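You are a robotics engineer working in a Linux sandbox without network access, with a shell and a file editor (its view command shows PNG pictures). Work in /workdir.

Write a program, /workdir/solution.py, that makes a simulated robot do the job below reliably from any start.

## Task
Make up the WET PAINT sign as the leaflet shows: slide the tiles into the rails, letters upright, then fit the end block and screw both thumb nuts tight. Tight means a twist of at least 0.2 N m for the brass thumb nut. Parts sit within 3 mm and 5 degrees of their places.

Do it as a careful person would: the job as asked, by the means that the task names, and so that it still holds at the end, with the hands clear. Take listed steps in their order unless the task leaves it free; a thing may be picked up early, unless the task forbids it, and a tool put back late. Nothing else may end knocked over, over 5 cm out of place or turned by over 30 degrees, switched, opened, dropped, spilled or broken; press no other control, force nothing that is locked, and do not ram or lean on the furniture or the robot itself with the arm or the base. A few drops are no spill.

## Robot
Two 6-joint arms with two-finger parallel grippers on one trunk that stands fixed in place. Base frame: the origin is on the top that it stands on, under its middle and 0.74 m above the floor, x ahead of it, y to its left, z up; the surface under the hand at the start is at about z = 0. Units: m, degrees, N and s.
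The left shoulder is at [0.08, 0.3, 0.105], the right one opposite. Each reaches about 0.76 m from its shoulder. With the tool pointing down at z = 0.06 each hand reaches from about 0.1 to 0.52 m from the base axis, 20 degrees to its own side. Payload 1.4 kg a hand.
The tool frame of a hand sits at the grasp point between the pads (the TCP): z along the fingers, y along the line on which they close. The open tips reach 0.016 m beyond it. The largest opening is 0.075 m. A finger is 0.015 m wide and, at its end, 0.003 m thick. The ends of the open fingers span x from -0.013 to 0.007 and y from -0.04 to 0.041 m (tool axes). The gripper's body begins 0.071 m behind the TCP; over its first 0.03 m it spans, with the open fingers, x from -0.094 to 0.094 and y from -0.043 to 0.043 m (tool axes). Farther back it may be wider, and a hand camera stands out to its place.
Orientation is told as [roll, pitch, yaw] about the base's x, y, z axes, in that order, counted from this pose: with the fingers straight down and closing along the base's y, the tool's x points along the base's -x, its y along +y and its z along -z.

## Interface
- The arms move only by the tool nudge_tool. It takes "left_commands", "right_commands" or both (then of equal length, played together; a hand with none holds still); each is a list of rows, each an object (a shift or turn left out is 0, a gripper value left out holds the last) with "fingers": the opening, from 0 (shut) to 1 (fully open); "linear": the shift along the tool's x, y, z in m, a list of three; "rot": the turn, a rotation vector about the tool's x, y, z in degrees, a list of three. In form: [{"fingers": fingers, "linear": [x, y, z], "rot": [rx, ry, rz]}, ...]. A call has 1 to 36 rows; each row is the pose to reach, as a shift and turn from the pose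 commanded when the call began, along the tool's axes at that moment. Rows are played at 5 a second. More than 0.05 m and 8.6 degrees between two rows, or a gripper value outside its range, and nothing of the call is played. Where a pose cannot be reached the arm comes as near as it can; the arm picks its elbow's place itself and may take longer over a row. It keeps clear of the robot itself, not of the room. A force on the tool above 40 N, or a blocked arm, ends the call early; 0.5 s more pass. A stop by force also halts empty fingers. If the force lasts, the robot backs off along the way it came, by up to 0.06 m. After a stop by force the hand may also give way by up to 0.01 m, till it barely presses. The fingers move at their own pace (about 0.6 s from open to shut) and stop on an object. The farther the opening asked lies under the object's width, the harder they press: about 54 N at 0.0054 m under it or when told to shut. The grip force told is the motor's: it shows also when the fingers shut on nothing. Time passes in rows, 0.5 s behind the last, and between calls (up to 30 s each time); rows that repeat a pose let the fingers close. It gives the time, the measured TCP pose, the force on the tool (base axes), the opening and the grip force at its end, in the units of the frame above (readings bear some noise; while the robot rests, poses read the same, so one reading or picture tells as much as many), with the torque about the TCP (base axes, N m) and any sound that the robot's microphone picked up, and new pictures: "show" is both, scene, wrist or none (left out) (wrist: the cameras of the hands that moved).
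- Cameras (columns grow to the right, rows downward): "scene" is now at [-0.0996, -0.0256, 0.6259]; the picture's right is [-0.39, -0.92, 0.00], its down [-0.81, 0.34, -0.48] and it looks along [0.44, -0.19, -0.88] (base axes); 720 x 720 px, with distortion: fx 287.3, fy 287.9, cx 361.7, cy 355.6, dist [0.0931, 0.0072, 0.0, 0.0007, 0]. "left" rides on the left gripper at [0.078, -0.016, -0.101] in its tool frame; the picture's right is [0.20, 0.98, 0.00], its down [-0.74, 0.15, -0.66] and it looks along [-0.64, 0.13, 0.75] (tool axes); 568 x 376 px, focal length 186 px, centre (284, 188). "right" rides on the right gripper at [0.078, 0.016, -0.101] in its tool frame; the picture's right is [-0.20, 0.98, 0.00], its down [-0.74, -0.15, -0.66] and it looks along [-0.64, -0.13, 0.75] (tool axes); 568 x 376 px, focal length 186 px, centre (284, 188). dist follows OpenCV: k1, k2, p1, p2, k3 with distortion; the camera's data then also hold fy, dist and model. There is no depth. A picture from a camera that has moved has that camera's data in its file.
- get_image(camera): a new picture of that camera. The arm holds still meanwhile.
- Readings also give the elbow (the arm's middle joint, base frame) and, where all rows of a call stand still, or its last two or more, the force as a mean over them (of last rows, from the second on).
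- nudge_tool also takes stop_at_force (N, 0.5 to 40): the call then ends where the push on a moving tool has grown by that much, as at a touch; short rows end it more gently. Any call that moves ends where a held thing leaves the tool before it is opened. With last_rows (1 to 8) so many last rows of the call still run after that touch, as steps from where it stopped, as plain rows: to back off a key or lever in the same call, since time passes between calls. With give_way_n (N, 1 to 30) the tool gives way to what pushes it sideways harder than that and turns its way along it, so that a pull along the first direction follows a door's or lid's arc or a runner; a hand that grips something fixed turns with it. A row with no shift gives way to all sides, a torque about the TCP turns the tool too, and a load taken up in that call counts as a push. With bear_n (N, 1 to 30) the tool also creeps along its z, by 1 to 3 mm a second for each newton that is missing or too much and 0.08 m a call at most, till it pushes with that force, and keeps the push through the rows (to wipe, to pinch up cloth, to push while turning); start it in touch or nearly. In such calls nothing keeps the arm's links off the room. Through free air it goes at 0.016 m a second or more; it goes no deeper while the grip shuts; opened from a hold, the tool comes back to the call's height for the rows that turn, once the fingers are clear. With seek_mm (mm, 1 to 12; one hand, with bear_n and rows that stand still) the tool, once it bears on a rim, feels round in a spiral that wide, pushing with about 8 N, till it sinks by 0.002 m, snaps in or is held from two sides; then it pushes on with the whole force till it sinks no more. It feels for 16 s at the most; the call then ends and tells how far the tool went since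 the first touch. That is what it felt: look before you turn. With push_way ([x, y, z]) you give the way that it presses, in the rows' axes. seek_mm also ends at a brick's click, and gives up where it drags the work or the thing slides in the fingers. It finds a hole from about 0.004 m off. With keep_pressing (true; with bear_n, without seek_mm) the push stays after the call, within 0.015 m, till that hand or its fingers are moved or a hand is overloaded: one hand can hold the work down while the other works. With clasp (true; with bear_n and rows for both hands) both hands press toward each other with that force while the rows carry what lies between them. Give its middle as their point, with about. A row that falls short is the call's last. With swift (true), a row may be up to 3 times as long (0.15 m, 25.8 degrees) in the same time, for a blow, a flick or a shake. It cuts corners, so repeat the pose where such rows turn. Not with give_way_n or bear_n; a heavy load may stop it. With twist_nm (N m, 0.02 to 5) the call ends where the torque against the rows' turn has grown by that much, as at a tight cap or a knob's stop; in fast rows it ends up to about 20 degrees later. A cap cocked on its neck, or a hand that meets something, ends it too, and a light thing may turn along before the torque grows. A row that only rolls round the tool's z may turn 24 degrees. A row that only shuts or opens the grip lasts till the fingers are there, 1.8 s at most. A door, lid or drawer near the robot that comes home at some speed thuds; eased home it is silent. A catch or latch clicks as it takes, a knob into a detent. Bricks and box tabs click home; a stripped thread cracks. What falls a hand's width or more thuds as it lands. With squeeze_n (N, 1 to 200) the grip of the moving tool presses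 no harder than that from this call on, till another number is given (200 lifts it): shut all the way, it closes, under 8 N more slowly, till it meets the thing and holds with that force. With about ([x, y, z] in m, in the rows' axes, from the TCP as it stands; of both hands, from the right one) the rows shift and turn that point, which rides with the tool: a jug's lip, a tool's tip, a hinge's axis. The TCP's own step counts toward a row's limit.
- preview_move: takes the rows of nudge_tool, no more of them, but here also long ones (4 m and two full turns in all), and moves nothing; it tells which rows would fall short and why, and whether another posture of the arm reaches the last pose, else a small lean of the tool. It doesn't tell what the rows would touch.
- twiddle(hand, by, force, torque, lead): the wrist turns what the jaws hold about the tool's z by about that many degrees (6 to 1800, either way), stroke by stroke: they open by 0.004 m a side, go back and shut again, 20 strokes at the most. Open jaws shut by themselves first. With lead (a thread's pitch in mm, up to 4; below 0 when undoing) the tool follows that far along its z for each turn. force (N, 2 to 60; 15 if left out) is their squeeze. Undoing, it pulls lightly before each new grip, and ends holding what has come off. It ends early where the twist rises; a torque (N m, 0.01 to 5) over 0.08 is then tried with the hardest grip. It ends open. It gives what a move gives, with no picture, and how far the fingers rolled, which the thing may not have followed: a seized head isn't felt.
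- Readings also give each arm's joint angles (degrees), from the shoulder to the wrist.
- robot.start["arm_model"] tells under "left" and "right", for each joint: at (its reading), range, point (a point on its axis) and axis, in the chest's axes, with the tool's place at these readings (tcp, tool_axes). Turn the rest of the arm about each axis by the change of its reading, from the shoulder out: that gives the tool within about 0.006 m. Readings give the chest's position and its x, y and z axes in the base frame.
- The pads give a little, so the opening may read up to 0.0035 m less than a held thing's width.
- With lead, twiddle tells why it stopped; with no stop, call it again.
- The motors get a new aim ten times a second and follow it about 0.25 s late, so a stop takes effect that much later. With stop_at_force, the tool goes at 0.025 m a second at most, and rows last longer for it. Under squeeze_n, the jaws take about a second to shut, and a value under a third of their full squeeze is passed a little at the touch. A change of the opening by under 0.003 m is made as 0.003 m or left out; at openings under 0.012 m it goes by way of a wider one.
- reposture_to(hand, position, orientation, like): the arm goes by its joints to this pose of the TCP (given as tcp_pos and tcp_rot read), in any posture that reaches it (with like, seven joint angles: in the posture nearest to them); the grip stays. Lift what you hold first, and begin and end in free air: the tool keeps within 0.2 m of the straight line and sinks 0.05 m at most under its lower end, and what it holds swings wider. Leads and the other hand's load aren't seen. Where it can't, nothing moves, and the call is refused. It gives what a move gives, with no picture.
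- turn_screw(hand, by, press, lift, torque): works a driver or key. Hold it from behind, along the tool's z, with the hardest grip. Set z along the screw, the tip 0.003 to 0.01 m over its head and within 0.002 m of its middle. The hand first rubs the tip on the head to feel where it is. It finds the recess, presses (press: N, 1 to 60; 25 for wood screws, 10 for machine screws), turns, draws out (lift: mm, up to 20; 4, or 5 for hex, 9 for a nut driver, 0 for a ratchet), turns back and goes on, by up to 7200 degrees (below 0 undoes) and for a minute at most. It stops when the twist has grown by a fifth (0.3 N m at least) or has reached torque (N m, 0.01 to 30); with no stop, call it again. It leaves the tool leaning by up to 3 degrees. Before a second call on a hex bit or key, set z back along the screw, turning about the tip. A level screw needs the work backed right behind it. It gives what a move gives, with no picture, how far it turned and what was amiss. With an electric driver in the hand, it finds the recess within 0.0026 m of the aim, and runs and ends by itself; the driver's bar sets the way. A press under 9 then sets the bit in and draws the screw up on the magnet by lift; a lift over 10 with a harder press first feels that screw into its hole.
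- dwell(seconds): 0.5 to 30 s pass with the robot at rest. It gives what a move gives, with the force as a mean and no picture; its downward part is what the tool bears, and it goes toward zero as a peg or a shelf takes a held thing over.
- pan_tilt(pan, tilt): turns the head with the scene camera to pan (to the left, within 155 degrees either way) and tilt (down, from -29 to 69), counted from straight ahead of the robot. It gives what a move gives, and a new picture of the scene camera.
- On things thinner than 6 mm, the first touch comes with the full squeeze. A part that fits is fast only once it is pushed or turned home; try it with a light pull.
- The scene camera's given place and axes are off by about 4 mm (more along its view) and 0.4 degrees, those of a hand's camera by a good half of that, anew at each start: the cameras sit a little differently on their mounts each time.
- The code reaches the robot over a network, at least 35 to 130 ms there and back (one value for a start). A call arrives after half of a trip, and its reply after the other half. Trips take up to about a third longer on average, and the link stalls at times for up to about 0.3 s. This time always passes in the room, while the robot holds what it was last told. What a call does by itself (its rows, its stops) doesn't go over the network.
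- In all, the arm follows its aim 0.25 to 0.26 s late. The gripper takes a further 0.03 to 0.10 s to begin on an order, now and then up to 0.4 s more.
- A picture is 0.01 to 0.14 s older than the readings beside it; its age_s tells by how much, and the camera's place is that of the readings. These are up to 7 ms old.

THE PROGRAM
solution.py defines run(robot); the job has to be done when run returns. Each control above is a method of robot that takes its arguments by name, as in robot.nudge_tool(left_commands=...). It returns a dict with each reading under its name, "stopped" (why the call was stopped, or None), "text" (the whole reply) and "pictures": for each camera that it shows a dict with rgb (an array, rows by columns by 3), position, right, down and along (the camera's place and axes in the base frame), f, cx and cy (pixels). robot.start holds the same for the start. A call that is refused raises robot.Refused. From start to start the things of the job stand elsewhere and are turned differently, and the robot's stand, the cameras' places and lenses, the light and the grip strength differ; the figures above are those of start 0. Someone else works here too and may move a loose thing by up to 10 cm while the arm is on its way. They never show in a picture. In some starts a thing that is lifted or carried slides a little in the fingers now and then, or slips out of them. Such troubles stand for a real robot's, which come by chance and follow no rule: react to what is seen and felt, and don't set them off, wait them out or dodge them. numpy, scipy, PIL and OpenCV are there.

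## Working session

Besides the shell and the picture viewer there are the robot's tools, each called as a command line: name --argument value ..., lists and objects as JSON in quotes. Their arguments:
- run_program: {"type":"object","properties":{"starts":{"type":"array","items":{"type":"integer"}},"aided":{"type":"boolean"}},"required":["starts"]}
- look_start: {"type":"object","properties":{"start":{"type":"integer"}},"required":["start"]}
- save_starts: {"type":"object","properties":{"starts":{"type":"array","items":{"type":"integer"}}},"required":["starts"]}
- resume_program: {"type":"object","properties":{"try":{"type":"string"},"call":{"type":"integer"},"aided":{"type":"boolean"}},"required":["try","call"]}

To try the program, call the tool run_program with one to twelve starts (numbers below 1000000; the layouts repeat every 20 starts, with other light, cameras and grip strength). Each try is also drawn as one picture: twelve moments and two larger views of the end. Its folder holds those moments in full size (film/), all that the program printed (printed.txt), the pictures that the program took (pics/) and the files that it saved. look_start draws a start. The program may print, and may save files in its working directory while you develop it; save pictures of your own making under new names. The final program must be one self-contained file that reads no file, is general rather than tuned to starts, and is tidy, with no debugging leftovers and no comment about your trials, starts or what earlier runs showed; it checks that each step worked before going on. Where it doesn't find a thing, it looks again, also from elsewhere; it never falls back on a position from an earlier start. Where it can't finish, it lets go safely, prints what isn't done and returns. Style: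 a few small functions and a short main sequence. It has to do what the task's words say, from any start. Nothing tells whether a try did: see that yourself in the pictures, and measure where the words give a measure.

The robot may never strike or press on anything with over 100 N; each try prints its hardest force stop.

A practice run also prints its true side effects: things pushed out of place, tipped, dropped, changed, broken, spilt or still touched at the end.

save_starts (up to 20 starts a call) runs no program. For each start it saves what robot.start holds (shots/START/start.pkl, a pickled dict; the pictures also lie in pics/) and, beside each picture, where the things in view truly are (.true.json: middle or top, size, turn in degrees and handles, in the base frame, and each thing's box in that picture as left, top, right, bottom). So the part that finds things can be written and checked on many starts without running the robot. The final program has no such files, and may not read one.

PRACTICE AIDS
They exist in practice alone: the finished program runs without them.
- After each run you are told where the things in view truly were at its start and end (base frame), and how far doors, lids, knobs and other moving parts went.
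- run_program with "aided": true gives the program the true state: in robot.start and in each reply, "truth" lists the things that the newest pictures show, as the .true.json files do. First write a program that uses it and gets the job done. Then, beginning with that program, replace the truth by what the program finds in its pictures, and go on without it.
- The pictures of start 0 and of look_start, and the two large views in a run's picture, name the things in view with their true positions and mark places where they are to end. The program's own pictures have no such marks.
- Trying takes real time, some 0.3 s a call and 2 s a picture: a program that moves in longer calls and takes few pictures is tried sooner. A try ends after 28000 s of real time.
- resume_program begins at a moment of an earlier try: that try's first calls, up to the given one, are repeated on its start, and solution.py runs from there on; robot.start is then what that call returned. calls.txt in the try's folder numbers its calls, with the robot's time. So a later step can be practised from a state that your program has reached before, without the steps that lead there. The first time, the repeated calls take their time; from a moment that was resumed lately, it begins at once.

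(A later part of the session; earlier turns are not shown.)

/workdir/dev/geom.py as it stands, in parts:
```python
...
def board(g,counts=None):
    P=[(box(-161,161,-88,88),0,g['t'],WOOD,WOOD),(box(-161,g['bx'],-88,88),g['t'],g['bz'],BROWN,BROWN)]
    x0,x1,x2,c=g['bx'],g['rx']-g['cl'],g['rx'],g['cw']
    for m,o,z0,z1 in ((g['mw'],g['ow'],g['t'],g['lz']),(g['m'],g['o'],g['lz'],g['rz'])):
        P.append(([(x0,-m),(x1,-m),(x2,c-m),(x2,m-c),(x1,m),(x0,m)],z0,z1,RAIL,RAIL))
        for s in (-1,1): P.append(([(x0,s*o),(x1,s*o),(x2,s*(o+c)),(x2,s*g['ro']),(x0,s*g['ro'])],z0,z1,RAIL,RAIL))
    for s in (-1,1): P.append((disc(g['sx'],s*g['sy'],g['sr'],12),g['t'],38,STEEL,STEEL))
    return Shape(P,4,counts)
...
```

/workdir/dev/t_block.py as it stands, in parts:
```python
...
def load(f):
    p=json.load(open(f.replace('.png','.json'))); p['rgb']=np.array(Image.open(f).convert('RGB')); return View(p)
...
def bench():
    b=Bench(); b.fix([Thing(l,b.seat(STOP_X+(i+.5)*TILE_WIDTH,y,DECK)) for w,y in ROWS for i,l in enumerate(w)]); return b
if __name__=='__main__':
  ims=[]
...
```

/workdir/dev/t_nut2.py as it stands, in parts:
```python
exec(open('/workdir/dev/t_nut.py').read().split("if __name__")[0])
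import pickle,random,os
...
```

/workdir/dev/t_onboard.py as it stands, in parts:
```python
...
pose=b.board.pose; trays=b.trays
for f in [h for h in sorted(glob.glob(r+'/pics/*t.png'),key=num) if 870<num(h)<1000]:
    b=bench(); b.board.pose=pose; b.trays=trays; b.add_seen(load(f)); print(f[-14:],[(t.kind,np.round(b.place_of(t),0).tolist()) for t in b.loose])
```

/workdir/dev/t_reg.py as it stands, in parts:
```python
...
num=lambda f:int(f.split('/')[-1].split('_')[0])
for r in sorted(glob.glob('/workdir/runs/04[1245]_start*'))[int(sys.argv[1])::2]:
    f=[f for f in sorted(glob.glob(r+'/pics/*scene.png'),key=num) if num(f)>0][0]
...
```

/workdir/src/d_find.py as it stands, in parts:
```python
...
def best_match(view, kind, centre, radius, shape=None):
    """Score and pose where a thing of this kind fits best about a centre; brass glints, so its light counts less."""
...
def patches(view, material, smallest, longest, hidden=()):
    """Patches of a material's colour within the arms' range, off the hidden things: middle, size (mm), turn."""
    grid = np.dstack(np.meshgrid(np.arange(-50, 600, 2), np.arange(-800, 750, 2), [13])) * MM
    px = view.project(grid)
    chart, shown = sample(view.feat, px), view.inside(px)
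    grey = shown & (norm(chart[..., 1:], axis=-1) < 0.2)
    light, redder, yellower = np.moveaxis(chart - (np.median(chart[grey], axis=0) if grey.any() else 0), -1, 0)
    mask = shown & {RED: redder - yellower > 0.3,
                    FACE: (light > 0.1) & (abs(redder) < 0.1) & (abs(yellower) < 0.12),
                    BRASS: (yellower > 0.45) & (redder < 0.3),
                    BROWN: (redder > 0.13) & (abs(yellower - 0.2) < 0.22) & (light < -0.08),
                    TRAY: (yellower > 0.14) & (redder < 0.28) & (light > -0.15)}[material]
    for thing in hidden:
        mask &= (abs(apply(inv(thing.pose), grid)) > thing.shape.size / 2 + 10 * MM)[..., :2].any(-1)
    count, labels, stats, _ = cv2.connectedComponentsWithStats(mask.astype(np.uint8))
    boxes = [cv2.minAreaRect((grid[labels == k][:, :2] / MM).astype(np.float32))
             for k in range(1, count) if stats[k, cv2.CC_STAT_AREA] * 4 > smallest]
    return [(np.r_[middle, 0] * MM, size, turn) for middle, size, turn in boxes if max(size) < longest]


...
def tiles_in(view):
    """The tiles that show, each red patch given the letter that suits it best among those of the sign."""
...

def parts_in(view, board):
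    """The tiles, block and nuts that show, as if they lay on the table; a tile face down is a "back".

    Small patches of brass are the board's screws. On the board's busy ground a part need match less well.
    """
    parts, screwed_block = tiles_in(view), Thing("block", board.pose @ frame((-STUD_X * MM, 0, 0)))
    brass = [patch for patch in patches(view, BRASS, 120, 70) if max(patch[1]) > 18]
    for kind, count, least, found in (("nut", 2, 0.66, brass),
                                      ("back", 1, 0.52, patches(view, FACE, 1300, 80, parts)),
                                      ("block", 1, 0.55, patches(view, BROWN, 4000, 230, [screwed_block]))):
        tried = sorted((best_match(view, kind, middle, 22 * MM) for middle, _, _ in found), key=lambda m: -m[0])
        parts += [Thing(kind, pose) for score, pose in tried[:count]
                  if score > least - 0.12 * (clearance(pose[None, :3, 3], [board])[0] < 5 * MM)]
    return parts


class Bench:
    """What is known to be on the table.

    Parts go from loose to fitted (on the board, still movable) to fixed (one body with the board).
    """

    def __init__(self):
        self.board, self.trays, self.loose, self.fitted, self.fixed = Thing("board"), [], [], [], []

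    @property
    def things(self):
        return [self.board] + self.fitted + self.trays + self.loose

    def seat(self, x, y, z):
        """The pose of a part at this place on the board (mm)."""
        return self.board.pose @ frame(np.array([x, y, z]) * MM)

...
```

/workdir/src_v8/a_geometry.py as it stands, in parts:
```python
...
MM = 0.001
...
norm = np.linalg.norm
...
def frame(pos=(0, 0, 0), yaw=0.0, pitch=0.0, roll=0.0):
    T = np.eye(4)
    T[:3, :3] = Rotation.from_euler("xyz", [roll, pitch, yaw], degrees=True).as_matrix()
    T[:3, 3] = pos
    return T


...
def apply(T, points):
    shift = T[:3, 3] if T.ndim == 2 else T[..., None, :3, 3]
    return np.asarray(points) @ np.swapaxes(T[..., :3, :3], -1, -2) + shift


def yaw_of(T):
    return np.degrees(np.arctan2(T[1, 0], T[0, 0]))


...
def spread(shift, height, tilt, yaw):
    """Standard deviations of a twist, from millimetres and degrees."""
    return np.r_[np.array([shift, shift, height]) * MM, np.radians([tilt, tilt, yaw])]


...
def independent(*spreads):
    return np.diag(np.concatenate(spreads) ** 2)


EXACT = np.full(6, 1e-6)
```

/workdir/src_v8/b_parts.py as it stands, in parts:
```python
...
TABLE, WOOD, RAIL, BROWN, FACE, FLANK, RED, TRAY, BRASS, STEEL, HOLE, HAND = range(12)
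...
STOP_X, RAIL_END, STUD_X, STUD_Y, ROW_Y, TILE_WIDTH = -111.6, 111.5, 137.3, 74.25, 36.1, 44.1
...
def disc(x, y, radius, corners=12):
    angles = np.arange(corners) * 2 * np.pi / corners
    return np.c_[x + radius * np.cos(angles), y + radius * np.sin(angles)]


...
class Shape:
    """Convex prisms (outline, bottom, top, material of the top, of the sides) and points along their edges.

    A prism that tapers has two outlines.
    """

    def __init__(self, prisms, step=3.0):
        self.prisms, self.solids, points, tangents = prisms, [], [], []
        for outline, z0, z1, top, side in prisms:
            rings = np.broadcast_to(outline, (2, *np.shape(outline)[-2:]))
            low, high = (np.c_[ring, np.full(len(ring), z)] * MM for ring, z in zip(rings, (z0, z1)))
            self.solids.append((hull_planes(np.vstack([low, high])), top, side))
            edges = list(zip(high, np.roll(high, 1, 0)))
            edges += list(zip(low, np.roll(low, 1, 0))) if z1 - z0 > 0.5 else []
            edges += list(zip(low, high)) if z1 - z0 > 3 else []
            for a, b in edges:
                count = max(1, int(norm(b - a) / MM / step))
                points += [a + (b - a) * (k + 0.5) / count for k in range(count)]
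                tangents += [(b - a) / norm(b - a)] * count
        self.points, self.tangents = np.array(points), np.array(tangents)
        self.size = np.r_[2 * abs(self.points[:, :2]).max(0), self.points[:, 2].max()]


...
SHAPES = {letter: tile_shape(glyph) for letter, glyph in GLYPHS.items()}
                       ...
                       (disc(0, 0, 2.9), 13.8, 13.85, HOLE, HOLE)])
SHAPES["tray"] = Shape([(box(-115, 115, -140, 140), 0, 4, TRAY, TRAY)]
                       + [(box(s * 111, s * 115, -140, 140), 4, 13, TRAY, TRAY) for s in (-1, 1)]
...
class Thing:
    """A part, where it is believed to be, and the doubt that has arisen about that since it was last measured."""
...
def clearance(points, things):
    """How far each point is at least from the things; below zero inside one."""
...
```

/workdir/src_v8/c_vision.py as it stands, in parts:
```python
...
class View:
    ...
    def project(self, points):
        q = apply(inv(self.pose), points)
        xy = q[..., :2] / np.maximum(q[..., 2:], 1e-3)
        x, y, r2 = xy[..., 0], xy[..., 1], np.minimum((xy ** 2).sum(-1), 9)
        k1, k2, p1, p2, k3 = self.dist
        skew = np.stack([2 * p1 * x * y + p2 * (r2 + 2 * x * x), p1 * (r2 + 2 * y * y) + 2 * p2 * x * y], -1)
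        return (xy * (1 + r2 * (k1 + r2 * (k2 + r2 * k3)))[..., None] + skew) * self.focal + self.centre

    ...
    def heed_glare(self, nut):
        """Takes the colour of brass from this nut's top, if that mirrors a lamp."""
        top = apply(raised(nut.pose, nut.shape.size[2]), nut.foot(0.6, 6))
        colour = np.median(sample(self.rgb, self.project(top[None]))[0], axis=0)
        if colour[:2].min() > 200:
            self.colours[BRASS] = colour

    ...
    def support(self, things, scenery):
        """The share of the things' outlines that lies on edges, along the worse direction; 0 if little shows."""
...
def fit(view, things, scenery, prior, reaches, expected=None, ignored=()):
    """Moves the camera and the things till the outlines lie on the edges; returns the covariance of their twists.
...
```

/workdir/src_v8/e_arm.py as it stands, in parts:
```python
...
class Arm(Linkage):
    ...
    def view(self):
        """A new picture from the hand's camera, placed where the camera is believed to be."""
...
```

View /workdir/tmp/v.png

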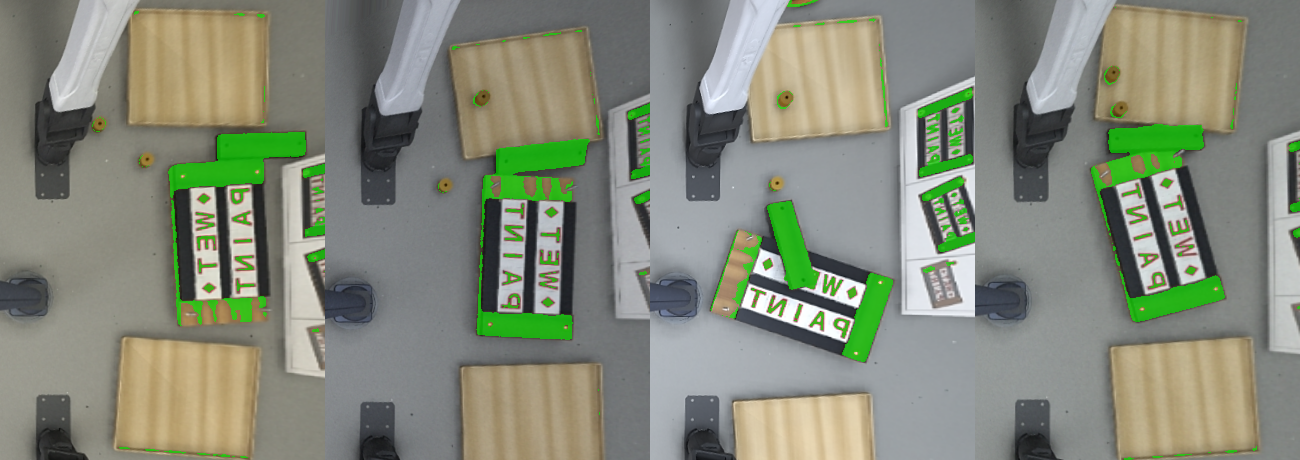

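```bash
cd /workdir && for r in 509 502 516 505; do echo "#### $r"; grep -n "DROP\|^tile\|^the end\|^a thumb\|^Not\|!!\|FAIL\| plan nut\| plan block\|^ S" runs/046_start$r/out.txt | sed 's/tray[^ ]* //g; s/ [*A-Z]:[01]\.[0-9]*//g' | cut -c1-170 | head -48; done
```

```text
#### 509
2: S1 board[280, 114, 0]:0.78 nut[124, -138, 0]:0.68 nut[272, -195, 4]:0.70 block[430, -346, 4]:0.98
52: DROP * [ 307. -111.   50.] on board [  44.8 -223.7   50.2   33. ]
53:tile 5 of *WET*: dropped on purpose
54: S36 board[276, 113, 0]:0.62 nut[120, -139, 0]:0.71 nut[267, -195, 4]:0.70 block[424, -346, 4]:0.95
122: plan block [ 426. -350.    4.] right turn 90 lean 0 op 56 relay [360. -80.] -60 calls 10
125: DROP block [ 413. -183.   48.] on board [ 157.1 -287.2   48.2  -66. ]
126:the end block: dropped on purpose
127: S82 board[275, 114, 0]:0.89 nut[120, -139, 0]:0.71 nut[267, -195, 4]:0.70 block[421, -190, 4]:0.88
128: plan block [ 421. -190.    4.] right turn 90 lean 0 op 56 relay [300. -80.] -60 calls 6
133:the end block: the right hand does not get to its place
134: S85 board[283, 118, 0]:0.96 nut[128, -136, 0]:0.68 nut[276, -193, 4]:0.70 block[431, -189, 4]:0.69
135: plan block [ 431. -189.    4.] right turn 90 lean 8 op 56 relay [400. -40.] -60 calls 5
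138: L86 c568 r FAIL[ 0.4 -0.4  0.5  0.1 -0.1  0. ] 
139:the end block: the block is not where it was
140: S87 board[279, 115, 0]:0.95 nut[124, -138, 0]:0.70 nut[272, -195, 4]:0.70 block[426, -190, 4]:0.77
141: plan block [ 426. -190.    4.] right turn 90 lean 0 op 56 relay [260. -60.] 60 calls 5
147: plan block [261. -60.   0.] left turn -90 lean 0 op 56 0 calls 9
172: plan nut [ 269. -198.    4.] right turn -60 lean 0 op 34 relay [220. -40.] 30 calls 10
176: DROP nut [ 250. -164.   50.] on board [  -8.8 -279.9   49.7  135.7]
177:a thumb nut: dropped on purpose
178: S111 board[275, 113, 0]:0.90 nut[235, -45, 0]:0.71 nut[120, -139, 0]:0.71
179: plan nut [235. -45.  -0.] left turn 90 lean 0 op 42 9 calls 6
208:a thumb nut: the nut does not catch
210: S135 board[283, 118, 0]:0.96 nut[128, -136, 0]:0.71 nut[243, -43, 0]:0.71
211: plan nut [243. -43.  -0.] left turn 180 lean 0 op 42 7 calls 6
240:a thumb nut: the nut does not catch
242: S159 board[279, 115, 0]:0.95 nut[124, -138, 0]:0.70 nut[240, -45, 0]:0.71
243: plan nut [240. -45.  -0.] left turn 180 lean 0 op 42 9 calls 6
259:a thumb nut: the nut is not on its stud
260: S171 board[276, 113, 0]:0.92 nut[120, -139, 0]:0.71 nut[408, 173, 26]:0.64
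269: plan nut [417. 180.  22.] left turn -90 lean 0 op 42 3 calls 6
316:a thumb nut: the nut does not get tight
317: S202 board[284, 118, 0]:0.97 nut[429, 184, 25]:0.33 nut[128, -136, 0]:0.71
355:a thumb nut: the nut does not get tight
356: S221 board[280, 115, 0]:0.96 nut[424, 181, 25]:0.36 nut[124, -138, 0]:0.70
394:a thumb nut: the nut does not get tight
395:Not done: a thumb nut and what follows it.
#### 502
2: S1 board[361, -147, 0]:0.95 nut[144, -316, 0]:0.71 nut[270, -365, 0]:0.71 block[380, -614, 4]:0.89
29: DROP E [240.  25.  47.] on board [-138.8 -159.4   46.9   16.3]
30:tile 3 of *WET*: dropped on purpose
31: S20 board[359, -146, 0]:0.96 nut[141, -315, 0]:0.71 nut[268, -364, 0]:0.71 block[378, -612, 4]:0.92
65: L41 c242 l FAIL[ 0.   0.1  0.1 -0.  -0.  -0. ]
66:tile 1 of PAINT: the P is not where it was
67: S42 board[359, -146, 0]:0.96 nut[142, -315, 0]:0.71 nut[267, -364, 0]:0.71 block[378, -612, 4]:0.90
123: plan block [ 379. -616.    4.] right turn 90 lean 0 op 56 0 calls 4
126: DROP block [ 396. -562.   44.] on board [394.4 132.5  45.9  23.9]
127:the end block: dropped on purpose
128: S84 board[359, -146, 0]:0.94 nut[141, -315, 0]:0.71 nut[267, -363, 0]:0.71 block[396, -565, 4]:0.43
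129: plan block [ 396. -565.    4.] right turn 90 lean 0 op 64 0 calls 6
140: plan nut [ 269. -366.   -0.] right turn 90 lean 0 op 42 0 calls 4
143: DROP nut [ 402. -300.   49.] on board [138.8  75.6  49.4  -0.3]
144:a thumb nut: dropped on purpose
145: S93 board[359, -146, 0]:0.95 nut[142, -315, 0]:0.71 nut[399, -309, 26]:0.33
146: plan nut [ 399. -309.   26.] right turn 90 lean 0 op 42 2 calls 6
149: L94 c606 r FAIL[-0.2 -0.3  0.1  0.   0.1 -0. ] board:0.18 nut:0.18
150:a thumb nut: the nut is not where it was
151: S95 board[364, -147, 0]:0.94 nut[145, -317, 0]:0.71 nut[404, -311, 26]:0.19
152: plan nut [ 404. -311.   26.] right turn 90 lean 8 op 42 11 calls 6
155: L96 c623 r FAIL[0. 0. 0. 0. 0. 0.] board:0.02 nut:0.18
156:a thumb nut: the nut is not where it was
157: S97 board[361, -147, 0]:0.94 nut[144, -316, 0]:0.71 nut[423, -323, 0]:0.50
158: plan nut [ 423. -323.    0.] right turn 150 lean 0 op 42 0 calls 6
164:a thumb nut: the fingers missed the nut
165: S100 board[359, -146, 0]:0.93 nut[142, -315, 0]:0.71 nut[417, -319, 0]:0.07
174: plan nut [ 417. -319.   -0.] right turn 150 lean 0 op 34 11 calls 6
177: L107 c678 r FAIL[ 0.1  0.   0.1  0.   0.  -0.1] 
178:a thumb nut: the nut is not where it was
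179: S108 board[364, -146, 0]:0.93 nut[145, -317, 0]:0.71 nut[396, -303, 26]:0.46
180: plan nut [ 396. -303.   26.] right turn -120 lean 0 op 42 7 calls 6
217:a thumb nut: the nut does not catch
219: S132 board[361, -146, 0]:0.94 nut[144, -316, 0]:0.71
220: plan nut [ 144. -316.   -0.] right turn 120 lean 16 op 42 10 calls 81
229: L139 c1007 r FAIL[ 0.1  0.2  0.3 -0.1  0.1 -0.1] >board:0.37 held [0. 0. 0. 0. 0. 0.] 0.09 @[137.2  73.7  47.  -60.3] @[137.2  73.7  47.  -60.3]
230:a thumb nut: the nut sits badly in the hand
231:Not done: a thumb nut and what follows it.
#### 516
2: S1 board[249, 111, 0]:0.88 nut[89, -103, 0]:0.69 nut[248, -225, 4]:0.70 block[341, -367, 4]:0.97
21: DROP * [320. -32.  48.] on board [  55.7 -148.8   47.5  108.4]
22:tile 1 of *WET*: dropped on purpose
23: S13 board[251, 113, 0]:0.90 nut[91, -100, 0]:0.71 nut[250, -223, 4]:0.70 block[343, -365, 4]:0.94
134: plan block [ 343. -367.    4.] right turn 90 lean 0 op 56 relay [340. -60.] -60 calls 10
137: DROP block [ 362. -320.   48.] on board [  68.2 -442.2   47.2  -91.6]
138:the end block: dropped on purpose
139: S94 board[252, 114, 0]:0.98 nut[91, -100, 0]:0.71 nut[250, -223, 4]:0.70 block[363, -322, 4]:0.65
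140: plan block [ 363. -322.    4.] right turn 90 lean 0 op 64 relay [320. -60.] -60 calls 6
144: plan block [321. -61.   0.] left turn -90 lean 0 op 64 0 calls 9
170: plan nut [  91. -100.    0.] left turn 180 lean 0 op 42 4 calls 6
173: DROP nut [351. 131.  49.] on board [101.1   9.6  48.7 141.1]
174:a thumb nut: dropped on purpose
175: S118 board[252, 114, 0]:0.98 nut[250, -222, 4]:0.70 nut[311, 125, 21]:0.39
176: plan nut [311. 125.  21.] left turn 90 lean 8 op 34 9 calls 6
179: L119 c830 l FAIL[-0.1 -0.   0.  -0.   0.   0. ] board:0.33
180:a thumb nut: the nut is not where it was
181: S120 board[248, 107, 0]:0.95 nut[248, -227, 4]:0.68
182: plan nut [ 248. -227.    4.] right turn -150 lean 0 op 42 relay [360. -20.] -150 calls 6
186: plan nut [361. -20.   0.] left turn 180 lean 0 op 42 7 calls 9
229: plan nut [307. 118.  21.] left turn 150 lean 0 op 42 9 calls 4
232: L149 c1064 l FAIL[-0.1 -0.1 -0.   0.   0.1  0. ] back:0.14
233:a thumb nut: the nut is not where it was
234: S150 board[252, 114, 0]:0.95 nut[311, 127, 21]:0.29
235: plan nut [311. 127.  21.] left turn 150 lean 0 op 42 9 calls 6
238: L151 c1079 l FAIL[0. 0. 0. 0. 0. 0.] board:0.15
239:a thumb nut: the nut is not where it was
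240: S152 board[248, 108, 0]:0.91 tray:0.65
245: plan nut [302. 134.  24.] left turn 150 lean 8 op 42 7 calls 10
248: L157 c1109 l FAIL[0. 0. 0. 0. 0. 0.] board:0.07
249:a thumb nut: the nut is not where it was
250: S158 board[250, 111, 0]:0.91 tray:0.72
255: plan nut [305. 117.  21.] left turn 90 lean 0 op 42 11 calls 10
260: DROP nut [354.  60.  49.] on board [ 97.1 -60.7  48.5 -62.7]
261:a thumb nut: dropped on purpose
262: S165 board[252, 114, 0]:0.95 nut[413, -166, 0]:0.66
271: plan nut [ 414. -166.    5.] right turn -90 lean 16 op 42 5 calls 6
274: L172 c1186 r FAIL[-0.  -0.2 -0.  -0.   0.  -0. ] board:0.34
275:a thumb nut: the nut is not where it was
276: S173 board[248, 108, 0]:0.90 nut[409, -171, 0]:0.66
277: plan nut [ 409. -171.    0.] right turn 90 lean 16 op 42 11 calls 5
280: L174 c1202 r FAIL[0. 0. 0. 0. 0. 0.] 
281:a thumb nut: the nut is not where it was
282: S175 board[250, 111, 0]:0.91 nut[409, -168, 0]:0.67
283: plan nut [ 409. -168.   -0.] right turn -90 lean 0 op 42 relay [360. -40.] 150 calls 5
286: L176 c1218 r FAIL[0. 0. 0. 0. 0. 0.] 
287:a thumb nut: the nut is not where it was
288:Not done: a thumb nut and what follows it.
#### 505
2: S1 board[319, -158, 0]:0.90 nut[305, -357, 0]:0.71 nut[301, -492, 4]:0.70 block[419, -614, 4]:0.93
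48: DROP * [180.   1.  48.] on board [-150.2 -148.4   48.6    3.6]
49:tile 5 of *WET*: dropped on purpose
50: S33 board[318, -158, 0]:0.88 nut[304, -357, 0]:0.71 nut[299, -492, 4]:0.70 block[417, -613, 4]:0.91
113: plan block [ 418. -618.    4.] right turn 90 lean 8 op 56 0 calls 4
116: DROP block [ 426. -476.   44.] on board [309.1 127.6  45.6   3.8]
117:the end block: dropped on purpose
118: S79 board[318, -159, 0]:0.97 nut[304, -357, 0]:0.71 nut[299, -492, 4]:0.70 block[425, -473, 4]:0.88
119: plan block [ 425. -473.    4.] right turn 90 lean 0 op 64 0 calls 6
137: plan nut [ 304. -359.    0.] right turn 60 lean 0 op 42 0 calls 4
140: DROP nut [ 378. -306.   50.] on board [143.4  69.1  50.3  -5.6]
141:a thumb nut: dropped on purpose
142: S94 board[318, -159, 0]:0.97 nut[299, -492, 4]:0.70 nut[367, -312, 26]:0.50
143: plan nut [ 367. -312.   26.] right turn 180 lean 0 op 42 9 calls 6
180: plan nut [ 299. -494.    4.] right turn 90 lean 0 op 42 0 calls 4
183: DROP nut [ 306. -464.   48.] on board [305.5   6.7  47.9 -76.1]
184:a thumb nut: dropped on purpose
185: S116 board[318, -159, 0]:0.95 nut[303, -461, 4]:0.70
186: plan nut [ 303. -461.    4.] right turn 90 lean 0 op 42 2 calls 6
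```

```bash
cd /workdir && python3 - <<'E'
from PIL import Image
import glob
num=lambda f:int(f.split('/')[-1].split('_')[0])
W=Image.new('RGB',(1350,450))
for k,(r,box) in enumerate([(509,(270,200,450,380)),(502,(420,240,600,420)),(516,(370,190,550,370))]):
    f=sorted(glob.glob(f'runs/046_start{r}/pics/*scene.png'),key=num)[-1]
    W.paste(Image.open(f).convert('RGB').crop(box).resize((450,450),Image.LANCZOS),(k*450,0))
W.save('tmp/v.png')
E
```

```text
(no output)
```

View /workdir/tmp/v.png

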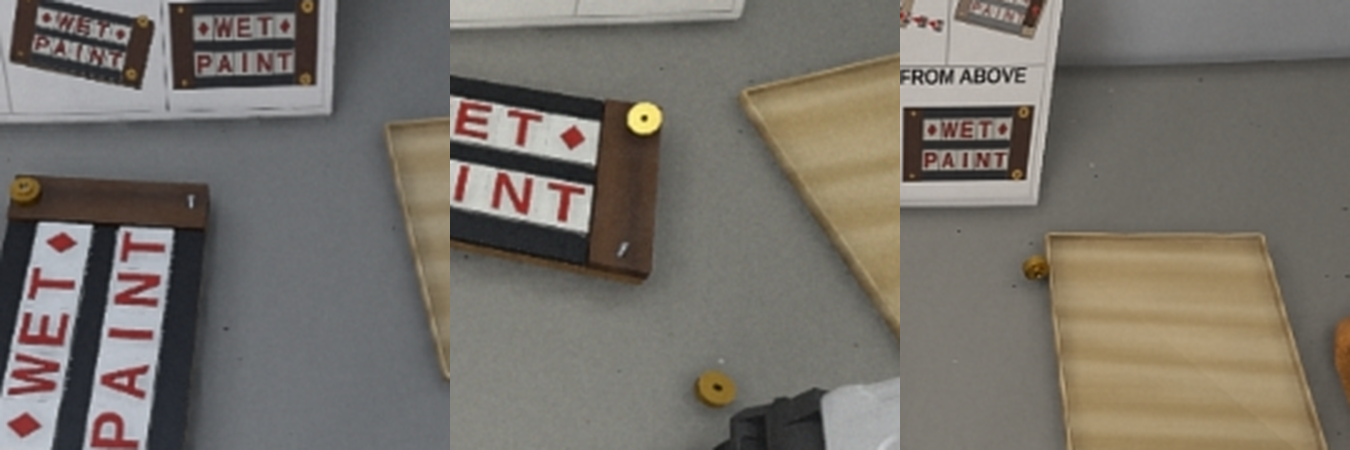

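```bash
cd /workdir && sed -n 178,184p runs/046_start509/out.txt | cut -c1-160; sed -n 145,166p runs/046_start502/out.txt | cut -c1-160; sed -n 176,180p runs/046_start516/out.txt | cut -c1-160; sed -n 255,260p runs/046_start516/out.txt | cut -c1-160; python3 - <<'E'
from PIL import Image
W=Image.new('RGB',(1440,1080))
for k,(r,i) in enumerate([(509,112),(509,113),(509,114),(502,94),(502,96),(502,98),(516,119),(516,149),(516,151),(516,172),(516,174),(505,95)]):
    im=Image.open(f'runs/046_start{r}/o{i:03d}.jpg'); W.paste(im.crop((390,100,750,460)),((k%4)*360,(k//4)*360))
W.save('tmp/v.png')
E
```

```text
 S111 board[275, 113, 0]:0.90 tray:0.63 tray:0.40 nut[235, -45, 0]:0.71 nut[120, -139, 0]:0.71
 plan nut [235. -45.  -0.] left turn 90 lean 0 op 42 9 calls 6
 L112 c761 l [-0.6  0.2  0.2 -0.   0.  -0. ] >nut:0.69
 L113 c763 l [-0.2 -0.4  0.5 -0.1 -0.1 -0.1] >nut:0.69
 L114 c772 l [-0.2 -0.2 -0.5 -0.2 -0.1 -0.2] >board:0.95 held [ 0.5  2.5  0.1  0.   0.1 -0. ] 0.60 @[133.8  74.7  46.9 -90.4] @[133.8  74.7  46.9 -90.4]
 L115 c774 l [ 0.3  0.9 -0.   0.1  0.   0.2] >board:0.89 held [ 0.3 -0.4  0.   0.   0.   0. ] 0.58 @[136.2  73.5  41.4 -89.9] @[136.2  73.5  41.4 -89.9]
 L116 c787 l [ 0.1 -0.4  0.   0.  -0.1 -0. ] >board:0.91 held [-0.2  0.8  0.   0.   0.  -0. ] 0.62 @[137.7  74.6  39.8 -89.9] @[137.7  74.6  39.8 -89.9]
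 S93 board[359, -146, 0]:0.95 tray:0.72 tray:0.50 nut[142, -315, 0]:0.71 nut[399, -309, 26]:0.33
 plan nut [ 399. -309.   26.] right turn 90 lean 0 op 42 2 calls 6
   effort 1
   effort 2
 L94 c606 r FAIL[-0.2 -0.3  0.1  0.   0.1 -0. ] board:0.18 nut:0.18
a thumb nut: the nut is not where it was
 S95 board[364, -147, 0]:0.94 tray:0.92 tray:0.83 nut[145, -317, 0]:0.71 nut[404, -311, 26]:0.19
 plan nut [ 404. -311.   26.] right turn 90 lean 8 op 42 11 calls 6
   effort 1
   effort 2
 L96 c623 r FAIL[0. 0. 0. 0. 0. 0.] board:0.02 nut:0.18
a thumb nut: the nut is not where it was
 S97 board[361, -147, 0]:0.94 tray:0.80 tray:0.51 nut[144, -316, 0]:0.71 nut[423, -323, 0]:0.50
 plan nut [ 423. -323.    0.] right turn 150 lean 0 op 42 0 calls 6
   effort 1
   effort 2
 L98 c638 r [ 1.9  0.3  0.4 -0.  -0.3  0.1] >nut:0.75
   effort 1
 L99 c640 r [-0.8 -1.2 -1.1  0.   0.5 -0.2] >nut:0.48
a thumb nut: the fingers missed the nut
 S100 board[359, -146, 0]:0.93 tray:0.62 tray:0.47 nut[142, -315, 0]:0.71 nut[417, -319, 0]:0.07
 L101 c654 l [-3.4  4.3  1.1  1.3  2.4  1. ] >board:0.94
 plan nut [311. 125.  21.] left turn 90 lean 8 op 34 9 calls 6
   effort 1
   effort 2
 L119 c830 l FAIL[-0.1 -0.   0.  -0.   0.   0. ] board:0.33
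a thumb nut: the nut is not where it was
 plan nut [305. 117.  21.] left turn 90 lean 0 op 42 11 calls 10
 L163 c1140 l [-0.1 -0.2  0.2  0.  -0.1 -0. ] >nut:0.49
   effort 1
   effort 2
 L164 c1142 l [-0.4 -0.4 -0.1  0.1  0.1 -0.1] >nut:0.45
 DROP nut [354.  60.  49.] on board [ 97.1 -60.7  48.5 -62.7]
```

View /workdir/tmp/v.png

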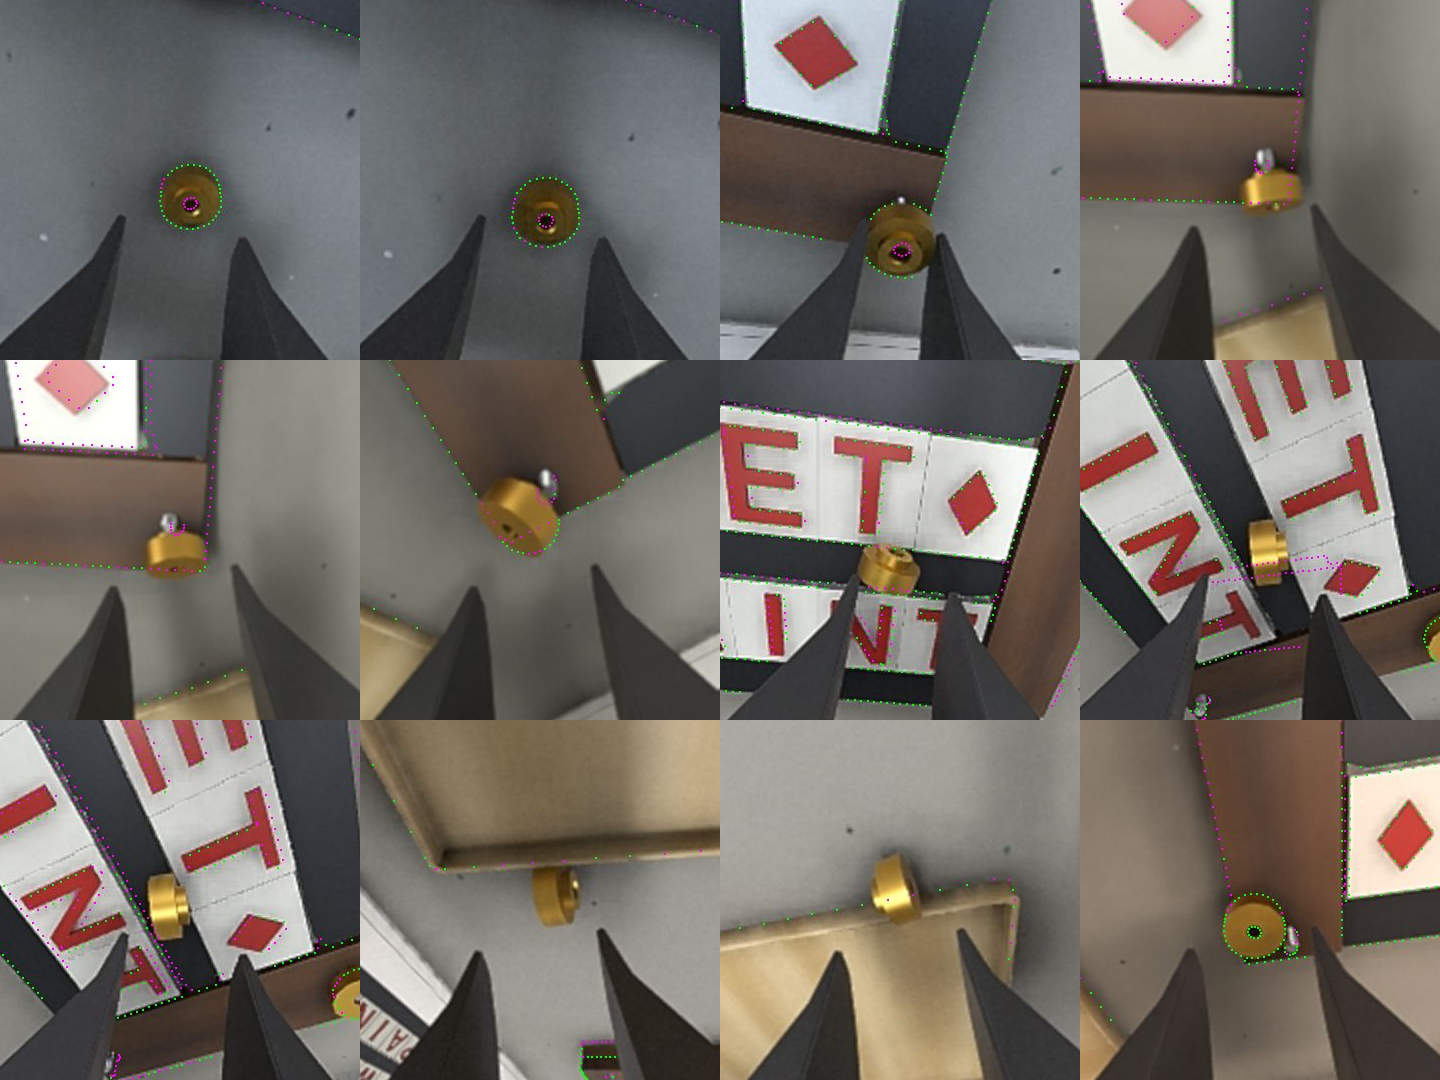

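```bash
cd /workdir && python3 - <<'E'
p='src/d_find.py'; s=open(p).read()
s=s.replace('''BROWN: (redder > 0.13) & (abs(yellower - 0.2) < 0.22) & (light < -0.08),''','''BROWN: (redder > 0.12) & (abs(yellower - 0.14) < 0.16) & (light < -0.08),''')
s=s.replace('''    count, labels, stats, _ = cv2.connectedComponentsWithStats(mask.astype(np.uint8))
''','''    mask = cv2.morphologyEx(mask.astype(np.uint8), cv2.MORPH_OPEN, np.ones((7, 7) if material == BROWN else (1, 1)))
    count, labels, stats, _ = cv2.connectedComponentsWithStats(mask)
''')
open(p,'w').write(s)
E
cat > dev/t_cand.py <<'E'
import sys; sys.path.insert(0,'/workdir/dev')
from t_block import *
fs=[]
for r in sorted(glob.glob('/workdir/runs/04[1245]_start*')): fs.append(([f for f in sorted(glob.glob(r+'/pics/*scene.png'),key=num) if num(f)>0][0],0))
for r in sorted(glob.glob('/workdir/runs/046_start*')): fs+=[(f,1) for f in sorted(glob.glob(r+'/pics/*scene.png'),key=num)[-3:]]
for f,full in fs[int(sys.argv[1])::2]:
    v=load(f); b=bench() if full else Bench(); s,b.board.pose=best_match(v,'board',(0.3,0,0),0.4,b.board.shape); sb=Thing("block", b.board.pose @ frame((-STUD_X * MM, 0, 0)))
    d=lambda k,ps:' '.join('(%d,%d)%dx%d:%.2f'%(*m[:2]*1000,*sorted(s),best_match(v,k,m,22*MM)[0]) for m,s,_ in ps)
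    print(f.split('/')[3][-3:],'B',d('block',patches(v,BROWN,3000,260,[sb])),'N',d('nut',patches(v,BRASS,120,70)),flush=True)
E
(timeout 500 python3 dev/t_cand.py 0 > tmp/r0.txt &  timeout 500 python3 dev/t_cand.py 1 > tmp/r1.txt; wait); cat tmp/r0.txt tmp/r1.txt | sort | cut -c1-230
```

```text
300 B (373,-670)68x185:0.58 (356,-223)58x183:0.17 N (240,-563)22x33:0.80
301 B (393,-606)67x186:0.59 (292,-213)37x212:0.16 (327,-156)50x137:0.14 N (297,-510)24x32:0.81
302 B (378,-608)69x186:0.61 (414,-127)45x147:0.14 N (265,-360)18x24:0.89 (140,-311)20x22:0.90
303 B (423,-349)67x187:0.58 (306,108)25x158:0.12 (405,711)74x222:0.53 N (65,-167)22x22:0.93 (246,-112)20x24:0.89
304 B (380,-530)64x184:0.58 (359,-103)40x212:0.15 (427,-65)52x207:0.16 N (146,-346)19x24:0.90 (241,-275)22x22:0.89
305 B (434,-622)70x189:0.54 (296,-184)53x259:0.13 N (313,-497)23x33:0.82 (315,-358)18x26:0.88
306 B (434,-549)66x188:0.57 (375,-51)43x140:0.15 N (287,-413)22x31:0.84 (233,-307)19x25:0.90
307 B (307,-519)60x188:0.60 (260,-24)49x221:0.14 (257,20)30x189:0.12 N (219,-399)22x29:0.86 (204,-229)18x24:0.90
308 B (358,-536)67x188:0.57 (272,-73)27x202:0.13 N (231,-467)23x31:0.84 (212,-396)24x28:0.85
309 B (422,-342)64x189:0.63 (296,91)29x187:0.19 (434,700)96x200:0.41 N (267,-191)22x27:0.86 (121,-132)20x22:0.92
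310 B (377,-429)58x186:0.58 (281,-17)51x204:0.14 N (192,-245)22x24:0.86 (154,-162)19x24:0.90
311 B (381,-532)68x189:0.58 (355,-152)44x216:0.28 N (222,-449)22x32:0.82 (236,-380)22x31:0.83
312 B (375,-619)66x182:0.60 (296,-278)55x180:0.15 N (282,-476)22x32:0.83
313 B (372,-500)67x188:0.57 (393,-66)42x154:0.14 N (264,-408)22x31:0.83 (188,-234)21x25:0.91
314 B (427,-601)70x194:0.57 (315,-220)52x258:0.14 (397,-161)42x138:0.16 N (159,-393)19x25:0.88 (221,-320)18x25:0.89
315 B (424,-546)66x186:0.59 (406,-57)45x136:0.13 N (153,-374)21x25:0.89 (154,-237)22x24:0.91
316 B (350,-368)56x184:0.67 (295,76)44x229:0.17 (403,701)91x235:0.51 N (255,-227)22x27:0.88 (95,-107)19x21:0.91
317 B (412,-459)66x192:0.58 (283,-30)27x202:0.14 N (148,-244)20x20:0.91 (219,-228)20x22:0.89
318 B (347,-502)65x183:0.62 (296,-119)50x212:0.14 (294,-60)34x215:0.15 N (223,-452)24x29:0.85 (194,-231)20x22:0.89
319 B (379,-446)64x182:0.65 N (245,-312)21x28:0.88 (243,-220)20x22:0.90
321 B (396,-604)65x185:0.60 (292,-210)41x217:0.16 (315,-130)57x140:0.15 N (300,-508)22x31:0.84
323 B (425,-356)65x187:0.65 (292,94)32x188:0.13 (403,702)89x235:0.50 N (66,-176)20x20:0.92 (247,-121)18x22:0.89
330 B (374,-426)64x188:0.63 (286,-14)44x187:0.18 N (190,-240)19x24:0.86 (153,-160)20x22:0.91
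343 B (434,-355)67x191:0.59 (308,54)38x220:0.14 (295,96)46x198:0.13 (407,712)69x223:0.53 N (71,-171)22x22:0.92 (254,-116)20x24:0.89
400 B (393,-674)68x189:0.58 (370,-221)59x205:0.16 (321,-183)30x148:0.16 N (257,-566)22x33:0.81
401 B (400,-613)66x188:0.59 (273,-184)26x144:0.17 (319,-143)53x121:0.13 N (300,-515)23x33:0.83
402 B (383,-604)71x189:0.61 (324,-179)52x172:0.14 N (269,-356)18x24:0.88 (144,-308)19x24:0.90
403 B (433,-363)68x192:0.59 (315,97)26x164:0.13 (432,708)80x212:0.50 N (72,-175)20x22:0.91 (256,-121)18x24:0.89
404 B (387,-532)65x186:0.57 (439,-50)52x109:0.15 N (151,-344)22x24:0.90 (246,-272)19x25:0.89
405 B (417,-608)66x186:0.59 (284,-171)53x245:0.13 N (300,-487)21x29:0.84 (301,-351)16x22:0.87
406 B (426,-549)66x188:0.59 (314,-121)46x245:0.21 N (280,-414)22x31:0.85 (227,-309)22x22:0.90
407 B (303,-507)58x183:0.62 (254,-20)49x221:0.14 (246,24)32x197:0.13 N (217,-391)22x29:0.85 (201,-222)20x22:0.91
408 B (364,-543)67x189:0.57 (260,-120)34x219:0.14 (269,-66)51x209:0.10 N (237,-475)22x31:0.83 (215,-403)22x29:0.85
409 B (426,-352)65x193:0.59 (295,86)44x211:0.18 (415,708)80x230:0.53 N (268,-196)22x28:0.86 (119,-134)21x22:0.90
502 B (327,-279)51x188:0.52 (372,459)85x183:0.43 N (140,-313)19x24:0.89 (404,-310)20x24:0.54
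502 B (329,-281)51x189:0.51 N (143,-314)22x24:0.90 (406,-314)12x20:0.53
502 B (332,-281)51x192:0.49 N (144,-315)21x26:0.90 (407,-311)30x34:0.58
504 B (468,-310)48x176:0.54 (404,520)118x247:0.50 N (145,-350)18x24:0.88 (238,-279)18x24:0.89
504 B (472,-311)50x176:0.49 N (146,-351)18x25:0.89 (241,-280)18x24:0.89
504 B (475,-313)50x178:0.47 N (149,-352)21x26:0.88 (244,-281)22x24:0.89
505 B (309,-297)51x183:0.47 N (303,-461)22x31:0.83 (399,-307)22x27:0.72
505 B (310,-296)51x187:0.46 N (299,-491)22x31:0.83 (385,-322)20x27:0.74
505 B (421,-471)58x182:0.55 N (299,-491)22x31:0.83 (301,-354)18x24:0.87
507 B (233,-109)64x183:0.38 (338,531)49x161:0.50 N (217,-401)22x29:0.86 (200,-232)20x24:0.90
507 B (236,-110)64x184:0.39 N (219,-402)23x31:0.84 (201,-233)22x22:0.90
507 B (238,-111)64x182:0.39 N (222,-403)24x32:0.82 (204,-233)22x24:0.91
509 B (416,104)52x172:0.46 N (119,-138)20x22:0.91 (427,181)22x29:0.75
509 B (421,106)51x172:0.46 (399,699)98x238:0.50 N (123,-136)21x22:0.92 (432,185)22x28:0.75
509 B (426,107)52x171:0.45 (400,702)92x228:0.46 N (127,-135)22x22:0.92 (439,186)21x27:0.77
511 B (310,-313)70x188:0.51 N (222,-449)24x31:0.81 (237,-379)22x32:0.82
511 B (311,-317)70x186:0.53 N (224,-452)22x31:0.84 (238,-381)21x31:0.85
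511 B (312,-316)76x188:0.52 (404,518)91x219:0.43 N (224,-454)22x29:0.84 (239,-384)21x31:0.83
513 B (381,-284)62x188:0.52 N (261,-405)22x32:0.82 (187,-230)22x24:0.91
513 B (384,-261)105x186:0.42 N (264,-404)22x31:0.84 (189,-229)22x22:0.91
513 B (388,-261)105x189:0.45 N (265,-404)21x31:0.85 (191,-229)19x25:0.90
516 B (391,123)52x174:0.46 (406,710)76x204:0.45 N (404,-169)18x25:0.84 (393,201)22x28:0.73
516 B (393,126)52x176:0.46 (403,712)72x222:0.52 N (407,-167)22x22:0.84 (394,204)21x28:0.73
516 B (396,129)51x177:0.43 N (409,-166)20x22:0.85 (397,209)22x29:0.70
```

```bash
cd /workdir && python3 - <<'E'
p='src/d_find.py'; s=open(p).read()
old=s[s.index('def parts_in(view, board):'):s.index('class Bench:')]
new='''def parts_in(view, board):
    """The tiles, block and nuts that show, as if they lay on the table; a tile face down is a "back".

    Small patches of brass are the board's screws. On the board's busy ground a part need match less well.
    """
    parts, screwed_block = tiles_in(view), Thing("block", board.pose @ frame((-STUD_X * MM, 0, 0)))
    brass = [middle for middle, size, _ in patches(view, BRASS, 120, 70) if max(size) > 18]
    white = [middle for middle, _, _ in patches(view, FACE, 1300, 80, parts)]
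    brown = [middle for middle, size, _ in patches(view, BROWN, 4000, 202, [screwed_block])
             if max(size) > 165 and min(size) < 82]
    for kind, count, least, found in (("nut", 2, 0.66, brass), ("back", 1, 0.52, white), ("block", 1, 0.42, brown)):
        tried = sorted((best_match(view, kind, middle, 22 * MM) for middle in found), key=lambda match: -match[0])
        parts += [Thing(kind, pose) for score, pose in tried[:count]
                  if score > least - 0.12 * (clearance(pose[None, :3, 3], [board])[0] < 5 * MM)]
    return parts


def how_it_lies(view, nut, things):
    """The nut as a picture from close by shows it: upright, or in one of the ways in which it may have fallen."""
    scenery, eye = [thing for thing in things if thing is not nut], view.pose
    seen = best_match(view, "nut", nut.pose[:3, 3], 30 * MM)[1][:3, 3]
    middle, tried = seen + (0, 0, 9 * MM), []
    for kind, turn in [("nut", 0), ("upturned nut", 0)] + [("standing nut", turn) for turn in range(0, 360, 30)]:
        guess = Thing(kind)
        along_sight = (RIM_HEIGHT[kind] - 9) * MM / (eye[2, 3] - middle[2])
        guess.pose = frame((*(middle + along_sight * (eye[:3, 3] - middle))[:2], seen[2]), turn)
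        fit(view, [guess], scenery + [guess], independent(EXACT, spread(3, 1, 2, 10)), (5, 3, 2))
        tried.append((view.support([guess], scenery + [guess]), guess))
    return tried


'''
s=s.replace(old,new); open(p,'w').write(s)
p='src/b_parts.py'; s=open(p).read()
s=s.replace('''    A prism that tapers has two outlines.
    """

    def __init__(self, prisms, step=3.0):''','''    A prism that tapers has two outlines. lying is the pose of the prisms, if they do not stand as given.
    """

    def __init__(self, prisms, step=3.0, lying=np.eye(4)):''')
s=s.replace('''            low, high = (np.c_[ring, np.full(len(ring), z)] * MM for ring, z in zip(rings, (z0, z1)))
''','''            low, high = (apply(lying, np.c_[ring, np.full(len(ring), z)] * MM) for ring, z in zip(rings, (z0, z1)))
''')
s=s.replace('''SHAPES["tray"] =''','''SHAPES["upturned nut"] = Shape([(disc(0, 0, 13.15, 32), 0, 10, BRASS, BRASS), (disc(0, 0, 6.5), 10, 13.8, BRASS, BRASS),
                                (disc(0, 0, 2.9), 13.8, 13.85, HOLE, HOLE)])
SHAPES["standing nut"] = Shape(SHAPES["nut"].prisms + [(disc(0, 0, 2.9), -0.05, 0, HOLE, HOLE)],
                               lying=frame((0, 8.8 * MM, 13.15 * MM), roll=90))
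RIM_HEIGHT = {"nut": 8.8, "upturned nut": 5, "standing nut": 13.15}
SHAPES["tray"] =''')
open(p,'w').write(s)
E
cat > dev/t_lies.py <<'E'
import sys; sys.path.insert(0,'/workdir/dev')
from t_block import *
import re
def hand_pics(r): return [f for f in sorted(glob.glob(r+'/pics/*t.png'),key=num) if num(f)>0]
def cases(r):
    """(file, nut z) of the first look of each nut pick in a dev run"""
    k=0; pics=hand_pics(r); z=None
    for l in open(r+'/out.txt'):
        m=re.match(r' plan nut \[ *(\S+) +(\S+) +(\S+)\]',l)
        if m: z=[float(x)/1000 for x in m.groups()]
        if re.match(r' L\d+ ',l):
            if z is not None: yield pics[k],z,l.split()[0]; z=None
            k+=1
if __name__=='__main__':
  for r in sys.argv[1:]:
    for f,p,L in cases('/workdir/runs/'+r):
        v=load(f); t0=time.time()
        tcp=v.pose[:3,3]; ps=[m for m,s,_ in patches(v,BRASS,120,70) if norm(m[:2]-p[:2])<.045]
        nut=Thing('nut',frame((*(ps[0][:2] if ps else p[:2]),p[2]))); v.heed_glare(nut)
        tr=how_it_lies(v,nut,[]); w=max(tr[2:],key=lambda t:t[0])
        print(r[-3:],L,'up %.2f down %.2f wheel %.2f (%d)'%(tr[0][0],tr[1][0],w[0],yaw_of(w[1].pose)),'%.1fs'%(time.time()-t0),flush=True)
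E
python3 dev/t_lies.py 046_start509 046_start516 046_start502 046_start505 044_start302 044_start306 044_start314
```

```text
509 L109 up 0.48 down 0.46 wheel 0.46 (151) 0.2s
509 L112 up 0.57 down 0.39 wheel 0.39 (-94) 0.2s
509 L136 up 0.71 down 0.47 wheel 0.55 (31) 0.2s
509 L160 up 0.71 down 0.71 wheel 0.49 (29) 0.2s
509 L178 up 0.57 down 0.51 wheel 0.46 (-117) 0.2s
516 L116 up 0.82 down 0.60 wheel 0.51 (149) 0.2s
516 L119 up 0.18 down 0.29 wheel 0.72 (162) 0.2s
516 L121 up 0.68 down 0.64 wheel 0.47 (86) 0.2s
516 L124 up 0.70 down 0.67 wheel 0.48 (26) 0.2s
516 L149 up 0.21 down 0.25 wheel 0.75 (-4) 0.2s
516 L151 up 0.21 down 0.29 wheel 0.67 (172) 0.2s
516 L157 up 0.29 down 0.29 wheel 0.68 (-3) 0.2s
516 L163 up 0.32 down 0.37 wheel 0.54 (0) 0.2s
516 L172 up 0.18 down 0.21 wheel 0.58 (97) 0.2s
516 L174 up 0.24 down 0.21 wheel 0.68 (95) 0.2s
516 L176 up 0.29 down 0.29 wheel 0.81 (97) 0.2s
502 L91 up 0.71 down 0.71 wheel 0.49 (28) 0.2s
502 L94 up 0.14 down 0.18 wheel 0.41 (-150) 0.2s
502 L96 up 0.18 down 0.14 wheel 0.68 (171) 0.2s
502 L98 up 0.25 down 0.17 wheel 0.40 (179) 0.2s
502 L107 up 0.31 down 0.32 wheel 0.21 (88) 0.2s
502 L109 up 0.53 down 0.39 wheel 0.46 (30) 0.2s
502 L133 up 0.96 down 0.75 wheel 0.49 (26) 0.2s
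505 L92 up 0.90 down 0.68 wheel 0.54 (-28) 0.2s
505 L95 up 0.77 down 0.49 wheel 0.46 (34) 0.2s
505 L114 up 0.71 down 0.71 wheel 0.49 (-63) 0.2s
505 L117 up 0.71 down 0.71 wheel 0.52 (-61) 0.2s
302 L88 up 0.71 down 0.71 wheel 0.54 (-30) 0.2s
302 L107 up 0.96 down 0.75 wheel 0.59 (-30) 0.2s
306 L86 up 0.72 down 0.71 wheel 0.51 (-60) 0.2s
306 L105 up 0.64 down 0.71 wheel 0.44 (-120) 0.2s
314 L83 up 0.75 down 0.60 wheel 0.51 (-6) 0.2s
314 L102 up 0.75 down 0.64 wheel 0.55 (-91) 0.2s
```

```bash
cd /workdir && cat > dev/t_crop.py <<'E'
import sys; sys.path.insert(0,'/workdir/dev')
from t_lies import *
ims=[]
for r in sys.argv[1:]:
    for f,p,L in cases('/workdir/runs/'+r):
        v=load(f); ps=[m for m,s,_ in patches(v,BRASS,120,70) if norm(m[:2]-p[:2])<.045]
        c=v.project(np.r_[ps[0][:2] if ps else p[:2],.013]); im=cv2.getRectSubPix(v.rgb.astype(np.uint8),(48,48),tuple(map(float,c)))
        im=cv2.resize(im,(240,240),interpolation=cv2.INTER_CUBIC); cv2.putText(im,r[-3:]+L,(2,14),0,.5,(0,255,0),1); ims.append(im)
ims+=[ims[0]*0]*(-len(ims)%6)
Image.fromarray(np.vstack([np.hstack(ims[k:k+6]) for k in range(0,len(ims),6)])).save('/workdir/tmp/v.png')
E
python3 dev/t_crop.py 046_start509 046_start505 044_start302 044_start306 044_start314 044_start323
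```

```text
(no output)
```

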